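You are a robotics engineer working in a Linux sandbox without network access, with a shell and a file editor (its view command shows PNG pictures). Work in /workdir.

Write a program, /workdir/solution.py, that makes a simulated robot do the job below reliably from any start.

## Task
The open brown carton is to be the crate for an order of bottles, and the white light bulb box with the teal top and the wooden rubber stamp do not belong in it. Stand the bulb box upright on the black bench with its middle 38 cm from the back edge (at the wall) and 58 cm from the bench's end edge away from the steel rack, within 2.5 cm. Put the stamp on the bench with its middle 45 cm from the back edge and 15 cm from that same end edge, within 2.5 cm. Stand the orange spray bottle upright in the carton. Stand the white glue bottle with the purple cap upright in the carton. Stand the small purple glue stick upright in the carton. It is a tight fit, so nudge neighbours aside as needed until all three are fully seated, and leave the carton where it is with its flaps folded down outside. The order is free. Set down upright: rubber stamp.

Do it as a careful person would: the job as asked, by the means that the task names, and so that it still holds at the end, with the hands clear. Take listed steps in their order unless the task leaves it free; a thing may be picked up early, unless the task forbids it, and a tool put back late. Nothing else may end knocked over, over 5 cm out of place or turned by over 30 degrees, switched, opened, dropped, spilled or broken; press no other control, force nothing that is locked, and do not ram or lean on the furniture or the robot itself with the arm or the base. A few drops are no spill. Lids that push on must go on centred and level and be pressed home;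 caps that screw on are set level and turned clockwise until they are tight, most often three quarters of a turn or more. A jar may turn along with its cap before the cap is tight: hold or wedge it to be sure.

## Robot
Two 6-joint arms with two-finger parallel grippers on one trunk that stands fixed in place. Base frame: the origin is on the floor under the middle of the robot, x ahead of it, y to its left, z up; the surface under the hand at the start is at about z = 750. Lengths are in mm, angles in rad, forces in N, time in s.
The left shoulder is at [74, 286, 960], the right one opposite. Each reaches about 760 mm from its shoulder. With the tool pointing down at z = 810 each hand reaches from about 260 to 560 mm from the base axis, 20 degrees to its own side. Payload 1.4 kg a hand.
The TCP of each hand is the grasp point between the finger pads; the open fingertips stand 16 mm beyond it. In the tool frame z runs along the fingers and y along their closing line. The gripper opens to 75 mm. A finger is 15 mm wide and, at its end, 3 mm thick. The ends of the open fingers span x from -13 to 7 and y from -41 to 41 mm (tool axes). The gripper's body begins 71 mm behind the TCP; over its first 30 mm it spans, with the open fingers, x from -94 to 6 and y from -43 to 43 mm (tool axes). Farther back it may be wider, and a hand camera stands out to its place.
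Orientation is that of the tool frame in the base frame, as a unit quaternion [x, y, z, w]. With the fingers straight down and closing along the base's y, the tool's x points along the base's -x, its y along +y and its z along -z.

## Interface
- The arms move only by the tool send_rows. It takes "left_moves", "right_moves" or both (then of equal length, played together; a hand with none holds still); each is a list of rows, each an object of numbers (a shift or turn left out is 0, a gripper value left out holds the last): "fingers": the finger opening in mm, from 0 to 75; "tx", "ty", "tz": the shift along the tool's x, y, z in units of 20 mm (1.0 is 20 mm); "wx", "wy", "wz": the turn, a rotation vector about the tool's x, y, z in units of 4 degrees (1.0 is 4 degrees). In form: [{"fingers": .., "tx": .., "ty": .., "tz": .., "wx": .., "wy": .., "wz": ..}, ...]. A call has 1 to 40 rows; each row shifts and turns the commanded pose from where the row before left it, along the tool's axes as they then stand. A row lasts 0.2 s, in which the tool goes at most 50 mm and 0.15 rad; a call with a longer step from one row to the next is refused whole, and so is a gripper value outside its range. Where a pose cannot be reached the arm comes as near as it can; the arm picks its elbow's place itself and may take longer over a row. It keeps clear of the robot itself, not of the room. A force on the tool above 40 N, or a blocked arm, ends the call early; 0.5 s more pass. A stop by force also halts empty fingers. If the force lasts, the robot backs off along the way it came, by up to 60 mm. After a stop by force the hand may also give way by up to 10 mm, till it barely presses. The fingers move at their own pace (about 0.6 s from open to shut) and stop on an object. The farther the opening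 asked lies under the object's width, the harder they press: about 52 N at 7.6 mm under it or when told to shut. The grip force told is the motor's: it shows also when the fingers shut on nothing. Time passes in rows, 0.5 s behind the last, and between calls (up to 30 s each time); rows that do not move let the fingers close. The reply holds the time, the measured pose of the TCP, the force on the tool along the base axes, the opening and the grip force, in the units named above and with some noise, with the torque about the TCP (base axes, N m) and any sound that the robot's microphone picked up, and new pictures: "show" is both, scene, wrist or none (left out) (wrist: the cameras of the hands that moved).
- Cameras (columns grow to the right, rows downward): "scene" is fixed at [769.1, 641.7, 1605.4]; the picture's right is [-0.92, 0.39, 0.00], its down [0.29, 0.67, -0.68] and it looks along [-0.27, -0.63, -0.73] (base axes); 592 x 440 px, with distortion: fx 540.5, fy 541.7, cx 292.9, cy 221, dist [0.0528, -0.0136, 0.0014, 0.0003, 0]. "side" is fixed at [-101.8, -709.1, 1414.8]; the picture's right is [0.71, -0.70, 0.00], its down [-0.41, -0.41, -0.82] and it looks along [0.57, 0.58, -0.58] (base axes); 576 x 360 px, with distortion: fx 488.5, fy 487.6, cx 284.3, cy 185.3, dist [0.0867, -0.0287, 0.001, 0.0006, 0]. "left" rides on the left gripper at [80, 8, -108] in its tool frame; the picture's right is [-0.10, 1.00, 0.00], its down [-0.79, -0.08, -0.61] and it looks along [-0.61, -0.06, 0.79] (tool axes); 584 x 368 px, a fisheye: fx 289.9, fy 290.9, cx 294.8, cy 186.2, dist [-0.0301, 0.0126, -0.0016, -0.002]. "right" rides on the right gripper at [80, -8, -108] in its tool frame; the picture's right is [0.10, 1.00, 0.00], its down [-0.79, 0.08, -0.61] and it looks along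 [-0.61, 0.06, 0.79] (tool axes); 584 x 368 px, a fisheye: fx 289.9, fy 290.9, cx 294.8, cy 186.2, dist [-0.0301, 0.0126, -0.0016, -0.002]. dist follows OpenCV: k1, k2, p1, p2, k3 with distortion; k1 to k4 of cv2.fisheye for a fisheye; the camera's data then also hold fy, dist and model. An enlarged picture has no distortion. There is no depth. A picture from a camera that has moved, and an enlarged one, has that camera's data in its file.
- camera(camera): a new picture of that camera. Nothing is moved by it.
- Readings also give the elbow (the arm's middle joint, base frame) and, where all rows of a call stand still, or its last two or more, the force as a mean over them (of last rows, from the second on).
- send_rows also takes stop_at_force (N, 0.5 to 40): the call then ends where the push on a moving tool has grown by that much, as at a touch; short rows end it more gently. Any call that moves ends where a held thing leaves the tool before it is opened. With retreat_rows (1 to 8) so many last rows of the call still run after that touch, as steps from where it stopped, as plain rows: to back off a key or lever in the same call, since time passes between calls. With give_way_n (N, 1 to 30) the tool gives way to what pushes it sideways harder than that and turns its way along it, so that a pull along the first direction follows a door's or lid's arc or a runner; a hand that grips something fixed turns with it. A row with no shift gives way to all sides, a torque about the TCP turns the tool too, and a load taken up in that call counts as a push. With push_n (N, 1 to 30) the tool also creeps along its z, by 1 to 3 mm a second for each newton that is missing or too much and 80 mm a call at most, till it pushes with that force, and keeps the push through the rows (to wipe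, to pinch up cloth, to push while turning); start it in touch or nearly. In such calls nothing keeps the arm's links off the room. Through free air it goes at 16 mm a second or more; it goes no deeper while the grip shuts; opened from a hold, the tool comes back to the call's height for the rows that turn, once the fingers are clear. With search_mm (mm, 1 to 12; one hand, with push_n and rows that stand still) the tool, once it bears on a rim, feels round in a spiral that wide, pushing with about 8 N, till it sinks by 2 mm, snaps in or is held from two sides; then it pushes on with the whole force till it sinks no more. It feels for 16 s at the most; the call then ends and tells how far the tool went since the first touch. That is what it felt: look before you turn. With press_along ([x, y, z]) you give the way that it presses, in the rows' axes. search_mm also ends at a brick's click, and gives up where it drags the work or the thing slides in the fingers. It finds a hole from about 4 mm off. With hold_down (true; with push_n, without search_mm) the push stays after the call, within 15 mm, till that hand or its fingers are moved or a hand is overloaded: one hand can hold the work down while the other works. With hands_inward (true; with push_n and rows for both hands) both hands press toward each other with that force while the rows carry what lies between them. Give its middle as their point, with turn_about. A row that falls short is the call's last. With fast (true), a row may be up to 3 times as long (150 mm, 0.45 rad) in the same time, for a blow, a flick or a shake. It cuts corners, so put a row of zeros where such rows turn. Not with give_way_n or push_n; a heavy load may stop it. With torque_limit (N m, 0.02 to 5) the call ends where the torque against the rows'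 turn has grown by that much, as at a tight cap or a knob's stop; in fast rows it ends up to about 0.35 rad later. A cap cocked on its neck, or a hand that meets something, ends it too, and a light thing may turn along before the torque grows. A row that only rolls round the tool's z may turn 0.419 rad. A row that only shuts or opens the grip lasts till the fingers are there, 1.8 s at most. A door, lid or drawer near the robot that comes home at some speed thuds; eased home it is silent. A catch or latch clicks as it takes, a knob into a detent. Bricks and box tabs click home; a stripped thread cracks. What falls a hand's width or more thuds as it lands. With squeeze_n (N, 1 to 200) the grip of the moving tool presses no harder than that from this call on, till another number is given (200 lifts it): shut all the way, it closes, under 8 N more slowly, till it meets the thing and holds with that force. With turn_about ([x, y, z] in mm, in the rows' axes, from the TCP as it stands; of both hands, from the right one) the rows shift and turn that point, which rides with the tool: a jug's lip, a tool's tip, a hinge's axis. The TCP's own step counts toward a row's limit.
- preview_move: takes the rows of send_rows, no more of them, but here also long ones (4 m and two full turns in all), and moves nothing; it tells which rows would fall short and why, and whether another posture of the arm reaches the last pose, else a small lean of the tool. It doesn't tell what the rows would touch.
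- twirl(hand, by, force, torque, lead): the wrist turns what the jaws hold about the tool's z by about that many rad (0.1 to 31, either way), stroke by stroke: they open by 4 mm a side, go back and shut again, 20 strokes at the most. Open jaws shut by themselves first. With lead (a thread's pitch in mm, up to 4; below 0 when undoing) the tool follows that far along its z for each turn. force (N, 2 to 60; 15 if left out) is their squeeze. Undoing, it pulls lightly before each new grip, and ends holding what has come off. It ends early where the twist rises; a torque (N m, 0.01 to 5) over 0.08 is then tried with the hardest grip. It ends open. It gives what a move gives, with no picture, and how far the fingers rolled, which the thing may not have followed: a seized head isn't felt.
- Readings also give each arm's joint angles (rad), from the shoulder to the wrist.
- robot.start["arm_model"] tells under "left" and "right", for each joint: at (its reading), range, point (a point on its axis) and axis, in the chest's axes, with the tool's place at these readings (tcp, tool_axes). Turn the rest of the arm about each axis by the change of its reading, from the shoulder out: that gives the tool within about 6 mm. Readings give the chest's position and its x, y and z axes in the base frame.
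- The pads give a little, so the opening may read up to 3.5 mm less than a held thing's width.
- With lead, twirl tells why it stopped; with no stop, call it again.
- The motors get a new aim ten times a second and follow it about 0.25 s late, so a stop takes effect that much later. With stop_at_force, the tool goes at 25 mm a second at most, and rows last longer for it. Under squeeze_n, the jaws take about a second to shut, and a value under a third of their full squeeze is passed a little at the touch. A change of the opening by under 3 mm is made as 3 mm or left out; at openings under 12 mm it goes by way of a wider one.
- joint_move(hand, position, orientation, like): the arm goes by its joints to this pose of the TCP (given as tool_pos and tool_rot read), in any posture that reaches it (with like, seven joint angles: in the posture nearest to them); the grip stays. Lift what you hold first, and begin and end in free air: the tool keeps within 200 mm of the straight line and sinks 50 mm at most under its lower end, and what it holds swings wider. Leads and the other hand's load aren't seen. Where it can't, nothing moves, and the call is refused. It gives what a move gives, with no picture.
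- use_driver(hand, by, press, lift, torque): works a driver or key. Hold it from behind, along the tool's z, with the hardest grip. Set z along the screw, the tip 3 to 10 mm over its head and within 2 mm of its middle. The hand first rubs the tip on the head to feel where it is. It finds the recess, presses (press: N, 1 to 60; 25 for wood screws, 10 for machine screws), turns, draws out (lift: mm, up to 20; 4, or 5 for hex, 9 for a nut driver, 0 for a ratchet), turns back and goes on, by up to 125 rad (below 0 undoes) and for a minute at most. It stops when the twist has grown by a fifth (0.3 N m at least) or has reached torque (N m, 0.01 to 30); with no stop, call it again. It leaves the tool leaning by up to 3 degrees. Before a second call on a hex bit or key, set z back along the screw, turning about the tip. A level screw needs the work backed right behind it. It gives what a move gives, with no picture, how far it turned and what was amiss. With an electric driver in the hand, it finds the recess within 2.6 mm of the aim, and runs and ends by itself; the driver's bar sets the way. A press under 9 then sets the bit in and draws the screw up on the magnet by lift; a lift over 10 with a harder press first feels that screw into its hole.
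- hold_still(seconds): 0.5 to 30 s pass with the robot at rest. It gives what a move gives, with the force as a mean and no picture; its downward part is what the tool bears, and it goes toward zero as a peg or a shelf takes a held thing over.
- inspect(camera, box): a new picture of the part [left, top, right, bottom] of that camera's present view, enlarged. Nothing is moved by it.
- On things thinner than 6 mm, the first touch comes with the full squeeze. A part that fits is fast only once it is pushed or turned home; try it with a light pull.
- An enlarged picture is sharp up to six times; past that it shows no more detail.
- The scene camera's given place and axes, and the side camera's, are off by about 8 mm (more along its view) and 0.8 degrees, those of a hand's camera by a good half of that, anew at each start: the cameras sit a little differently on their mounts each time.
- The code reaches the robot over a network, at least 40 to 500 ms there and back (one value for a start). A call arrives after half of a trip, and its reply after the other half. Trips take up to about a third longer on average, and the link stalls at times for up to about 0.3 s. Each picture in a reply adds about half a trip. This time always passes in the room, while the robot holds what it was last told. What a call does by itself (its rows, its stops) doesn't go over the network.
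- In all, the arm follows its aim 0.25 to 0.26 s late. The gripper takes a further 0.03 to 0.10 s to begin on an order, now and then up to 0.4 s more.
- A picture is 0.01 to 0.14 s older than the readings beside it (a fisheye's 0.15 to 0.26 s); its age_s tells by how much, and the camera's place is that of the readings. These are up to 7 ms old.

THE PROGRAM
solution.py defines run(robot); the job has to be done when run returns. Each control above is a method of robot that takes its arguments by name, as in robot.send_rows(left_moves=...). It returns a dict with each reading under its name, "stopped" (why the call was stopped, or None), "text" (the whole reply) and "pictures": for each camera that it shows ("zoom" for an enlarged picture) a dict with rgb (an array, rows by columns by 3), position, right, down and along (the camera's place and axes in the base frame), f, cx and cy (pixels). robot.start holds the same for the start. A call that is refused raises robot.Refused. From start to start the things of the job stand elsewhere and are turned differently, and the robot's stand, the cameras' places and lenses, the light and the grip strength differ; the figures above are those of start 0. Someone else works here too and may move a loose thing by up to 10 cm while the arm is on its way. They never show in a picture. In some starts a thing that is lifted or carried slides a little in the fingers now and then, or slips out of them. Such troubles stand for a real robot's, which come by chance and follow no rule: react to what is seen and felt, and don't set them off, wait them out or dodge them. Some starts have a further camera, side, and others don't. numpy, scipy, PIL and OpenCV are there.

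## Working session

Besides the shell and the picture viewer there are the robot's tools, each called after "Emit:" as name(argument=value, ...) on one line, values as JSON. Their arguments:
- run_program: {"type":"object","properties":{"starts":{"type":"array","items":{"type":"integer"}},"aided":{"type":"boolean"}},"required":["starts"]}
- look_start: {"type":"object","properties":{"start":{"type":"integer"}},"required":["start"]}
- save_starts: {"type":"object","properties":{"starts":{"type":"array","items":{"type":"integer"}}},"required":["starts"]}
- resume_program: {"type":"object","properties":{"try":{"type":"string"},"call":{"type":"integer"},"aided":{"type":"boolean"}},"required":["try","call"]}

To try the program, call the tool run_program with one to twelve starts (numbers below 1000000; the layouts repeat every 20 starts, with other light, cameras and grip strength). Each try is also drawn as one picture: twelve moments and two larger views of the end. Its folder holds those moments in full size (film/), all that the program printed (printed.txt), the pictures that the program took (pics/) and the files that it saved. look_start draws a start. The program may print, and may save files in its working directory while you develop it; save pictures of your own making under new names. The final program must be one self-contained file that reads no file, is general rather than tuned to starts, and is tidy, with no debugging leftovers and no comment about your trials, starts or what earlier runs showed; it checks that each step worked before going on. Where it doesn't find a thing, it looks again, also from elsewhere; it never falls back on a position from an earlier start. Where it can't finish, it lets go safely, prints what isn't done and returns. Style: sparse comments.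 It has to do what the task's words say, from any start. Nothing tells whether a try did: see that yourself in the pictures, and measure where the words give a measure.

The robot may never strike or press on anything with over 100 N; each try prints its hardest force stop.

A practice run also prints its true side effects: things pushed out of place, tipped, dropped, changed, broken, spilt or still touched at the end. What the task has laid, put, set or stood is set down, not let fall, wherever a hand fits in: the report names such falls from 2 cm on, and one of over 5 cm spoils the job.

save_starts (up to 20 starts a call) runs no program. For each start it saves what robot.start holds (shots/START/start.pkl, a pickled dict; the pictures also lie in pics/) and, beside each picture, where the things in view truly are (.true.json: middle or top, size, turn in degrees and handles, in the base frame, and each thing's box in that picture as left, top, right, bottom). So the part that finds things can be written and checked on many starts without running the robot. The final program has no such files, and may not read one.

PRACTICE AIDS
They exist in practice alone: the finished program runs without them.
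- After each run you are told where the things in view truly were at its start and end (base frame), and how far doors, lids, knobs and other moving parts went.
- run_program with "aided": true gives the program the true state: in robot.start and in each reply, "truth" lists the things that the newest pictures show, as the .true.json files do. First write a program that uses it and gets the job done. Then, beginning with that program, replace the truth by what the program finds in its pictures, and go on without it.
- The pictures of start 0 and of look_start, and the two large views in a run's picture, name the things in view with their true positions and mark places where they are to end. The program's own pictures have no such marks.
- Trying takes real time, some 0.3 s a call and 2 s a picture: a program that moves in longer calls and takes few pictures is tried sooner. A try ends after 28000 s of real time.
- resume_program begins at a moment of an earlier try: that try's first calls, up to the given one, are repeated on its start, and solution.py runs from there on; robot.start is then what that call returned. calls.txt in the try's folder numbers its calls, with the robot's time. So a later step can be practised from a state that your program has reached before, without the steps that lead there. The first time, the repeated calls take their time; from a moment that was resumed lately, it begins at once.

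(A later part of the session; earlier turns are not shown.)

Emit:
run_program(starts=[613381,250362,774123,877006,30728,203511,253175,458196])

```text
start 613381: the program ran to its end; ended at 585 s after 292 calls; force stops 0; side effects: none; picture: runs/035_start613381/film.png
truly, at the start (base frame, mm): light bulb box middle [402.0, 22.0, 808.0], turned -90.0 degrees; black bench top top [710.0, 40.0, 750.0], turned -90.0 degrees; rubber stamp middle [451.0, 71.0, 792.0], turned -90.0 degrees; small spray bottle middle [320.0, 239.0, 862.0], turned 166.0 degrees; glue bottle middle [376.0, -227.0, 837.0], turned -126.0 degrees; glue stick middle [478.0, -126.0, 798.0], turned -12.0 degrees; small spray bottle trigger middle [350.0, 232.0, 930.0], turned to -0.0 degrees (shut 0.0, open 20.0); order carton left flap middle [389.0, 91.0, 846.0], turned to 255.0 degrees (shut 0.0, open 125.0); order carton front flap middle [364.0, -16.0, 843.0], turned to 255.0 degrees (shut 0.0, open 125.0); order carton back flap middle [496.0, 116.0, 843.0], turned to 255.0 degrees (shut 0.0, open 125.0); order carton middle [430.0, 50.0, 810.0], turned -45.0 degrees; order carton right flap middle [471.0, 9.0, 846.0], turned to 255.0 degrees (shut 0.0, open 125.0); sponge middle [540.0, -415.0, 766.0]
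truly, at the end (base frame, mm): light bulb box middle [608.0, -131.0, 805.0], turned -76.0 degrees; black bench top top [710.0, 40.0, 750.0], turned -90.0 degrees; rubber stamp middle [545.0, 298.0, 789.0], turned -46.0 degrees; small spray bottle middle [408.0, 15.0, 866.0], turned 105.0 degrees; glue bottle middle [469.0, 88.0, 841.0], turned -44.0 degrees; glue stick middle [456.0, 38.0, 802.0], turned -38.0 degrees; order carton left flap middle [389.0, 91.0, 846.0], turned to 255.0 degrees (shut 0.0, open 125.0); small spray bottle trigger middle [416.0, -14.0, 934.0], turned to -0.0 degrees (shut 0.0, open 20.0); order carton back flap middle [496.0, 115.0, 843.0], turned to 255.0 degrees (shut 0.0, open 125.0); order carton front flap middle [364.0, -16.0, 843.0], turned to 255.0 degrees (shut 0.0, open 125.0); sponge middle [540.0, -415.0, 766.0]
truly, parts that move: small spray bottle trigger turns from 0 (shut) to 20 (open) degrees: -0 at the start, -0 to -0 on the way, -0 at the end; order carton left flap turns from 0 (shut) to 125 (open) degrees: 255 at the start, 255 to 255 on the way, 255 at the end; order carton front flap turns from 0 (shut) to 125 (open) degrees: 255 at the start, 255 to 255 on the way, 255 at the end; order carton back flap turns from 0 (shut) to 125 (open) degrees: 255 at the start, 255 to 255 on the way, 255 at the end; order carton right flap turns from 0 (shut) to 125 (open) degrees: 255 at the start, 255 to 255 on the way, 255 at the end; tape dispenser hub spring slides from 0 (shut) to 3 (open) mm: 1.1 at the start, 1.1 to 1.1 on the way, 1.1 at the end; tape dispenser guard turns from 10 (shut) to 80 (open) degrees: 0 at the start, 0 to 0 on the way, 0 at the end; tape dispenser roller turns from 0 (shut) to 360 (open) degrees: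 -0 at the start, -0 to -0 on the way, -0 at the end
All done.

start 250362: the program ran to its end; ended at 759 s after 382 calls; force stops 0; side effects: none; picture: runs/035_start250362/film.png
truly, at the start (base frame, mm): light bulb box middle [452.0, 72.0, 808.0], turned -90.0 degrees; black bench top top [760.0, 90.0, 750.0], turned -90.0 degrees; rubber stamp middle [501.0, 121.0, 792.0], turned -90.0 degrees; small spray bottle middle [468.0, 282.0, 862.0], turned -149.0 degrees; glue bottle middle [382.0, -69.0, 837.0], turned 169.0 degrees; glue stick middle [669.0, -224.0, 798.0], turned 158.0 degrees; order carton left flap middle [439.0, 141.0, 846.0], turned to 255.0 degrees (shut 0.0, open 125.0); small spray bottle trigger middle [494.0, 298.0, 930.0], turned to -0.0 degrees (shut 0.0, open 20.0); order carton front flap middle [414.0, 34.0, 843.0], turned to 255.0 degrees (shut 0.0, open 125.0); order carton back flap middle [546.0, 166.0, 843.0], turned to 255.0 degrees (shut 0.0, open 125.0); order carton middle [480.0, 100.0, 810.0], turned -45.0 degrees; order carton right flap middle [521.0, 59.0, 846.0], turned to 255.0 degrees (shut 0.0, open 125.0)
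truly, at the end (base frame, mm): light bulb box middle [667.0, -79.0, 805.0], turned -120.0 degrees; black bench top top [760.0, 90.0, 750.0], turned -90.0 degrees; rubber stamp middle [597.0, 351.0, 789.0], turned -76.0 degrees; small spray bottle middle [458.0, 67.0, 866.0], turned 89.0 degrees; glue bottle middle [506.0, 136.0, 841.0], turned 179.0 degrees; glue stick middle [508.0, 89.0, 802.0], turned -164.0 degrees; order carton left flap middle [439.0, 141.0, 846.0], turned to 255.0 degrees (shut 0.0, open 125.0); small spray bottle trigger middle [458.0, 36.0, 934.0], turned to -0.0 degrees (shut 0.0, open 20.0); order carton back flap middle [546.0, 166.0, 843.0], turned to 255.0 degrees (shut 0.0, open 125.0); order carton front flap middle [414.0, 34.0, 843.0], turned to 255.0 degrees (shut 0.0, open 125.0)
truly, parts that move: order carton left flap turns from 0 (shut) to 125 (open) degrees: 255 at the start, 255 to 255 on the way, 255 at the end; small spray bottle trigger turns from 0 (shut) to 20 (open) degrees: -0 at the start, -0 to -0 on the way, -0 at the end; order carton front flap turns from 0 (shut) to 125 (open) degrees: 255 at the start, 255 to 255 on the way, 255 at the end; order carton back flap turns from 0 (shut) to 125 (open) degrees: 255 at the start, 255 to 255 on the way, 255 at the end; order carton right flap turns from 0 (shut) to 125 (open) degrees: 255 at the start, 255 to 255 on the way, 255 at the end; tape dispenser hub spring slides from 0 (shut) to 3 (open) mm: 1.1 at the start, 1.1 to 1.1 on the way, 1.1 at the end; tape dispenser guard turns from 10 (shut) to 80 (open) degrees: 0 at the start, 0 to 0 on the way, 0 at the end
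All done.

start 774123: the program ran to its end; ended at 539 s after 302 calls; force stops 0; side effects: none; picture: runs/035_start774123/film.png
truly, at the start (base frame, mm): light bulb box middle [402.0, -28.0, 808.0], turned -90.0 degrees; black bench top top [710.0, -10.0, 750.0], turned -90.0 degrees; rubber stamp middle [451.0, 21.0, 792.0], turned -90.0 degrees; small spray bottle middle [313.0, 172.0, 862.0], turned 170.0 degrees; glue bottle middle [311.0, -154.0, 837.0], turned 14.0 degrees; glue stick middle [463.0, -353.0, 798.0], turned -166.0 degrees; small spray bottle trigger middle [344.0, 167.0, 930.0], turned to -0.0 degrees (shut 0.0, open 20.0); order carton front flap middle [364.0, -66.0, 843.0], turned to 255.0 degrees (shut 0.0, open 125.0); order carton left flap middle [389.0, 41.0, 846.0], turned to 255.0 degrees (shut 0.0, open 125.0); order carton right flap middle [471.0, -41.0, 846.0], turned to 255.0 degrees (shut 0.0, open 125.0); order carton middle [430.0, 0.0, 810.0], turned -45.0 degrees; order carton back flap middle [496.0, 66.0, 843.0], turned to 255.0 degrees (shut 0.0, open 125.0)
truly, at the end (base frame, mm): light bulb box middle [613.0, -177.0, 805.0], turned -74.0 degrees; black bench top top [710.0, -10.0, 750.0], turned -90.0 degrees; rubber stamp middle [542.0, 250.0, 789.0], turned -45.0 degrees; small spray bottle middle [462.0, 21.0, 866.0], turned -180.0 degrees; glue bottle middle [394.0, -30.0, 841.0], turned -60.0 degrees; glue stick middle [444.0, -27.0, 802.0], turned 65.0 degrees; order carton front flap middle [365.0, -66.0, 843.0], turned to 255.0 degrees (shut 0.0, open 125.0); order carton left flap middle [389.0, 41.0, 846.0], turned to 255.0 degrees (shut 0.0, open 125.0); sponge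 middle [540.0, -465.0, 766.0]
truly, parts that move: small spray bottle trigger turns from 0 (shut) to 20 (open) degrees: -0 at the start, -0 to -0 on the way, -0 at the end; order carton front flap turns from 0 (shut) to 125 (open) degrees: 255 at the start, 255 to 255 on the way, 255 at the end; order carton left flap turns from 0 (shut) to 125 (open) degrees: 255 at the start, 255 to 255 on the way, 255 at the end; order carton right flap turns from 0 (shut) to 125 (open) degrees: 255 at the start, 255 to 255 on the way, 255 at the end; order carton back flap turns from 0 (shut) to 125 (open) degrees: 255 at the start, 255 to 255 on the way, 255 at the end; tape dispenser hub spring slides from 0 (shut) to 3 (open) mm: 1.1 at the start, 1.1 to 1.1 on the way, 1.1 at the end; tape dispenser guard turns from 10 (shut) to 80 (open) degrees: 0 at the start, 0 to 0 on the way, 0 at the end
All done.

start 877006: the program ran to its end; ended at 719 s after 348 calls; force stops 0; side effects: none; picture: runs/035_start877006/film.png
truly, at the start (base frame, mm): light bulb box middle [452.0, 22.0, 808.0], turned -90.0 degrees; black bench top top [760.0, 40.0, 750.0], turned -90.0 degrees; rubber stamp middle [501.0, 71.0, 792.0], turned -90.0 degrees; small spray bottle middle [417.0, 294.0, 862.0], turned -84.0 degrees; glue bottle middle [341.0, -243.0, 837.0], turned 177.0 degrees; glue stick middle [684.0, -242.0, 798.0], turned -90.0 degrees; order carton left flap middle [439.0, 91.0, 846.0], turned to 255.0 degrees (shut 0.0, open 125.0); order carton front flap middle [414.0, -16.0, 843.0], turned to 255.0 degrees (shut 0.0, open 125.0); small spray bottle trigger middle [414.0, 325.0, 930.0], turned to -0.0 degrees (shut 0.0, open 20.0); order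 carton middle [480.0, 50.0, 810.0], turned -45.0 degrees; order carton back flap middle [546.0, 116.0, 843.0], turned to 255.0 degrees (shut 0.0, open 125.0); order carton right flap middle [521.0, 9.0, 846.0], turned to 255.0 degrees (shut 0.0, open 125.0)
truly, at the end (base frame, mm): light bulb box middle [671.0, -131.0, 805.0], turned -164.0 degrees; black bench top top [760.0, 40.0, 750.0], turned -90.0 degrees; rubber stamp middle [603.0, 296.0, 789.0], turned -75.0 degrees; small spray bottle middle [513.0, 79.0, 866.0], turned 180.0 degrees; glue bottle middle [452.0, 18.0, 841.0], turned -74.0 degrees; glue stick middle [499.0, 29.0, 802.0], turned -142.0 degrees; order carton left flap middle [439.0, 91.0, 846.0], turned to 255.0 degrees (shut 0.0, open 125.0)
truly, parts that move: order carton left flap turns from 0 (shut) to 125 (open) degrees: 255 at the start, 255 to 255 on the way, 255 at the end; order carton front flap turns from 0 (shut) to 125 (open) degrees: 255 at the start, 255 to 255 on the way, 255 at the end; small spray bottle trigger turns from 0 (shut) to 20 (open) degrees: -0 at the start, -0 to -0 on the way, -0 at the end; order carton back flap turns from 0 (shut) to 125 (open) degrees: 255 at the start, 255 to 255 on the way, 255 at the end; order carton right flap turns from 0 (shut) to 125 (open) degrees: 255 at the start, 255 to 255 on the way, 255 at the end; tape dispenser hub spring slides from 0 (shut) to 3 (open) mm: 1.1 at the start, 1.1 to 1.1 on the way, 1.1 at the end; tape dispenser guard turns from 10 (shut) to 80 (open) degrees: 0 at the start, 0 to 0 on the way, 0 at the end
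All done.

start 30728: the program ran to its end; ended at 671 s after 391 calls; force stops 0; side effects: none; picture: runs/035_start30728/film.png
truly, at the start (base frame, mm): light bulb box middle [452.0, 22.0, 808.0], turned -90.0 degrees; black bench top top [760.0, 40.0, 750.0], turned -90.0 degrees; rubber stamp middle [501.0, 71.0, 792.0], turned -90.0 degrees; small spray bottle middle [456.0, 366.0, 862.0], turned -21.0 degrees; order carton top [480.0, 50.0, 754.0], turned -45.0 degrees; glue bottle middle [391.0, -281.0, 837.0], turned 23.0 degrees; glue stick middle [553.0, -337.0, 798.0], turned -167.0 degrees; order carton left flap middle [439.0, 91.0, 846.0], turned to 255.0 degrees (shut 0.0, open 125.0); order carton front flap middle [414.0, -16.0, 843.0], turned to 255.0 degrees (shut 0.0, open 125.0); order carton middle [480.0, 50.0, 810.0], turned -45.0 degrees; order carton right flap middle [521.0, 9.0, 846.0], turned to 255.0 degrees (shut 0.0, open 125.0); order carton back flap middle [546.0, 116.0, 843.0], turned to 255.0 degrees (shut 0.0, open 125.0); small spray bottle trigger middle [427.0, 377.0, 930.0], turned to -0.0 degrees (shut 0.0, open 20.0)
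truly, at the end (base frame, mm): light bulb box middle [668.0, -127.0, 805.0], turned -75.0 degrees; black bench top top [760.0, 40.0, 750.0], turned -90.0 degrees; rubber stamp middle [602.0, 300.0, 789.0], turned -30.0 degrees; small spray bottle middle [497.0, 75.0, 866.0], turned 0.0 degrees; glue bottle middle [448.0, 16.0, 841.0], turned 120.0 degrees; glue stick middle [492.0, 27.0, 802.0], turned -92.0 degrees; small spray bottle trigger middle [466.0, 76.0, 934.0], turned to -0.0 degrees (shut 0.0, open 20.0); order carton left flap middle [439.0, 91.0, 846.0], turned to 255.0 degrees (shut 0.0, open 125.0); order carton back flap middle [546.0, 116.0, 843.0], turned to 255.0 degrees (shut 0.0, open 125.0)
truly, parts that move: order carton left flap turns from 0 (shut) to 125 (open) degrees: 255 at the start, 255 to 255 on the way, 255 at the end; order carton front flap turns from 0 (shut) to 125 (open) degrees: 255 at the start, 255 to 255 on the way, 255 at the end; order carton right flap turns from 0 (shut) to 125 (open) degrees: 255 at the start, 255 to 255 on the way, 255 at the end; order carton back flap turns from 0 (shut) to 125 (open) degrees: 255 at the start, 255 to 255 on the way, 255 at the end; small spray bottle trigger turns from 0 (shut) to 20 (open) degrees: -0 at the start, -0 to -0 on the way, -0 at the end; tape dispenser hub spring slides from 0 (shut) to 3 (open) mm: 1.1 at the start, 1.1 to 1.1 on the way, 1.1 at the end; tape dispenser guard turns from 10 (shut) to 80 (open) degrees: 0 at the start, 0 to 0 on the way, 0 at the end
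All done.

start 203511: the program ran to its end; ended at 514 s after 294 calls; force stops 0; side effects: none; picture: runs/035_start203511/film.png
truly, at the start (base frame, mm): light bulb box middle [352.0, 22.0, 808.0], turned -90.0 degrees; black bench top top [660.0, 40.0, 750.0], turned -90.0 degrees; rubber stamp middle [401.0, 71.0, 792.0], turned -90.0 degrees; small spray bottle middle [401.0, 244.0, 862.0], turned -34.0 degrees; glue bottle middle [392.0, -284.0, 837.0], turned -167.0 degrees; glue stick middle [412.0, -107.0, 798.0], turned -59.0 degrees; order carton left flap middle [339.0, 91.0, 846.0], turned to 255.0 degrees (shut 0.0, open 125.0); small spray bottle trigger middle [375.0, 261.0, 930.0], turned to -0.0 degrees (shut 0.0, open 20.0); order carton front flap middle [314.0, -16.0, 843.0], turned to 255.0 degrees (shut 0.0, open 125.0); order carton back flap middle [446.0, 116.0, 843.0], turned to 255.0 degrees (shut 0.0, open 125.0); order carton right flap middle [421.0, 9.0, 846.0], turned to 255.0 degrees (shut 0.0, open 125.0); order carton middle [380.0, 50.0, 810.0], turned -45.0 degrees; sponge middle [490.0, -415.0, 766.0]
truly, at the end (base frame, mm): light bulb box middle [571.0, -127.0, 805.0], turned -150.0 degrees; black bench top top [660.0, 40.0, 750.0], turned -90.0 degrees; rubber stamp middle [503.0, 300.0, 789.0], turned -76.0 degrees; small spray bottle middle [358.0, 33.0, 866.0], turned -90.0 degrees; glue bottle middle [404.0, 88.0, 841.0], turned 180.0 degrees; glue stick middle [409.0, 41.0, 802.0], turned -37.0 degrees; small spray bottle trigger middle [358.0, 64.0, 934.0], turned to -0.0 degrees (shut 0.0, open 20.0); order carton left flap middle [339.0, 91.0, 846.0], turned to 255.0 degrees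 (shut 0.0, open 125.0); sponge middle [490.0, -415.0, 766.0]; order carton back flap middle [446.0, 115.0, 843.0], turned to 255.0 degrees (shut 0.0, open 125.0); order carton front flap middle [314.0, -16.0, 843.0], turned to 255.0 degrees (shut 0.0, open 125.0)
truly, parts that move: order carton left flap turns from 0 (shut) to 125 (open) degrees: 255 at the start, 255 to 255 on the way, 255 at the end; small spray bottle trigger turns from 0 (shut) to 20 (open) degrees: -0 at the start, -0 to -0 on the way, -0 at the end; order carton front flap turns from 0 (shut) to 125 (open) degrees: 255 at the start, 255 to 255 on the way, 255 at the end; order carton back flap turns from 0 (shut) to 125 (open) degrees: 255 at the start, 255 to 255 on the way, 255 at the end; order carton right flap turns from 0 (shut) to 125 (open) degrees: 255 at the start, 255 to 255 on the way, 255 at the end; tape dispenser hub spring slides from 0 (shut) to 3 (open) mm: 1.1 at the start, 1.1 to 1.1 on the way, 1.1 at the end; tape dispenser guard turns from 10 (shut) to 80 (open) degrees: 0 at the start, 0 to 0 on the way, 0 at the end
All done.

start 253175: the program ran to its end; ended at 553 s after 286 calls; force stops 0; side effects: none; picture: runs/035_start253175/film.png
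truly, at the start (base frame, mm): light bulb box middle [302.0, -78.0, 808.0], turned -90.0 degrees; black bench top top [610.0, -60.0, 750.0], turned -90.0 degrees; rubber stamp middle [351.0, -29.0, 792.0], turned -90.0 degrees; small spray bottle middle [263.0, 175.0, 862.0], turned 173.0 degrees; glue bottle middle [266.0, -331.0, 837.0], turned 112.0 degrees; glue stick middle [400.0, -206.0, 798.0], turned -157.0 degrees; small spray bottle trigger middle [294.0, 171.0, 930.0], turned to -0.0 degrees (shut 0.0, open 20.0); order carton left flap middle [289.0, -9.0, 846.0], turned to 255.0 degrees (shut 0.0, open 125.0); order carton back flap middle [396.0, 16.0, 843.0], turned to 255.0 degrees (shut 0.0, open 125.0); order carton middle [330.0, -50.0, 810.0], turned -45.0 degrees; order carton front flap middle [264.0, -116.0, 843.0], turned to 255.0 degrees (shut 0.0, open 125.0); order carton right flap middle [371.0, -91.0, 846.0], turned to 255.0 degrees (shut 0.0, open 125.0); sponge middle [440.0, -515.0, 766.0]
truly, at the end (base frame, mm): light bulb box middle [520.0, -228.0, 805.0], turned -90.0 degrees; black bench top top [610.0, -60.0, 750.0], turned -90.0 degrees; rubber stamp middle [451.0, 202.0, 789.0], turned -61.0 degrees; small spray bottle middle [357.0, -33.0, 866.0], turned 90.0 degrees; glue bottle middle [299.0, -86.0, 841.0], turned 165.0 degrees; glue stick middle [303.0, -39.0, 802.0], turned -146.0 degrees; order carton front flap middle [264.0, -116.0, 843.0], turned to 255.0 degrees (shut 0.0, open 125.0); small spray bottle trigger middle [357.0, -64.0, 934.0], turned to -0.0 degrees (shut 0.0, open 20.0); order carton right flap middle [371.0, -91.0, 846.0], turned to 255.0 degrees (shut 0.0, open 125.0); sponge middle [440.0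, -515.0, 766.0]; order carton left flap middle [289.0, -9.0, 846.0], turned to 255.0 degrees (shut 0.0, open 125.0); order carton middle [330.0, -50.0, 810.0], turned -45.0 degrees; order carton back flap middle [396.0, 15.0, 843.0], turned to 255.0 degrees (shut 0.0, open 125.0)
truly, parts that move: small spray bottle trigger turns from 0 (shut) to 20 (open) degrees: -0 at the start, -0 to -0 on the way, -0 at the end; order carton left flap turns from 0 (shut) to 125 (open) degrees: 255 at the start, 255 to 255 on the way, 255 at the end; order carton back flap turns from 0 (shut) to 125 (open) degrees: 255 at the start, 255 to 255 on the way, 255 at the end; order carton front flap turns from 0 (shut) to 125 (open) degrees: 255 at the start, 255 to 255 on the way, 255 at the end; order carton right flap turns from 0 (shut) to 125 (open) degrees: 255 at the start, 255 to 255 on the way, 255 at the end; tape dispenser guard turns from 10 (shut) to 80 (open) degrees: 0 at the start, 0 to 0 on the way, 0 at the end; tape dispenser hub spring slides from 0 (shut) to 3 (open) mm: 1.1 at the start, 1.1 to 1.1 on the way, 1.1 at the end
All done.

start 458196: the program ran to its end; ended at 536 s after 293 calls; force stops 0; side effects: none; picture: runs/035_start458196/film.png
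truly, at the start (base frame, mm): light bulb box middle [402.0, -128.0, 808.0], turned -90.0 degrees; black bench top top [710.0, -110.0, 750.0], turned -90.0 degrees; rubber stamp middle [451.0, -79.0, 792.0], turned -90.0 degrees; small spray bottle middle [282.0, 157.0, 862.0], turned 167.0 degrees; glue bottle middle [372.0, -270.0, 837.0], turned 30.0 degrees; glue stick middle [482.0, -249.0, 798.0], turned -28.0 degrees; small spray bottle trigger middle [312.0, 150.0, 930.0], turned to -0.0 degrees (shut 0.0, open 20.0); order carton front flap middle [364.0, -166.0, 843.0], turned to 255.0 degrees (shut 0.0, open 125.0); order carton left flap middle [389.0, -59.0, 846.0], turned to 255.0 degrees (shut 0.0, open 125.0); order carton right flap middle [471.0, -141.0, 846.0], turned to 255.0 degrees (shut 0.0, open 125.0); order carton back flap middle [496.0, -34.0, 843.0], turned to 255.0 degrees (shut 0.0, open 125.0); order carton middle [430.0, -100.0, 810.0], turned -45.0 degrees; sponge middle [540.0, -565.0, 766.0]
truly, at the end (base frame, mm): light bulb box middle [621.0, -280.0, 805.0], turned -90.0 degrees; black bench top top [710.0, -110.0, 750.0], turned -90.0 degrees; rubber stamp middle [552.0, 151.0, 789.0], turned -60.0 degrees; small spray bottle middle [405.0, -134.0, 866.0], turned 90.0 degrees; glue bottle middle [464.0, -63.0, 841.0], turned 137.0 degrees; glue stick middle [456.0, -116.0, 802.0], turned 62.0 degrees; small spray bottle trigger middle [405.0, -165.0, 934.0], turned to -0.0 degrees (shut 0.0, open 20.0); order carton front flap middle [364.0, -166.0, 843.0], turned to 255.0 degrees (shut 0.0, open 125.0); order carton right flap middle [471.0, -141.0, 846.0], turned to 255.0 degrees (shut 0.0, open 125.0); order carton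 left flap middle [389.0, -59.0, 846.0], turned to 255.0 degrees (shut 0.0, open 125.0); order carton middle [430.0, -100.0, 810.0], turned -45.0 degrees
truly, parts that move: small spray bottle trigger turns from 0 (shut) to 20 (open) degrees: -0 at the start, -0 to -0 on the way, -0 at the end; order carton front flap turns from 0 (shut) to 125 (open) degrees: 255 at the start, 255 to 255 on the way, 255 at the end; order carton left flap turns from 0 (shut) to 125 (open) degrees: 255 at the start, 255 to 255 on the way, 255 at the end; order carton right flap turns from 0 (shut) to 125 (open) degrees: 255 at the start, 255 to 255 on the way, 255 at the end; order carton back flap turns from 0 (shut) to 125 (open) degrees: 255 at the start, 255 to 255 on the way, 255 at the end; tape dispenser hub spring slides from 0 (shut) to 3 (open) mm: 1.1 at the start, 1.1 to 1.1 on the way, 1.1 at the end; tape dispenser guard turns from 10 (shut) to 80 (open) degrees: 0 at the start, 0 to 0 on the way, 0 at the end
All done.
```

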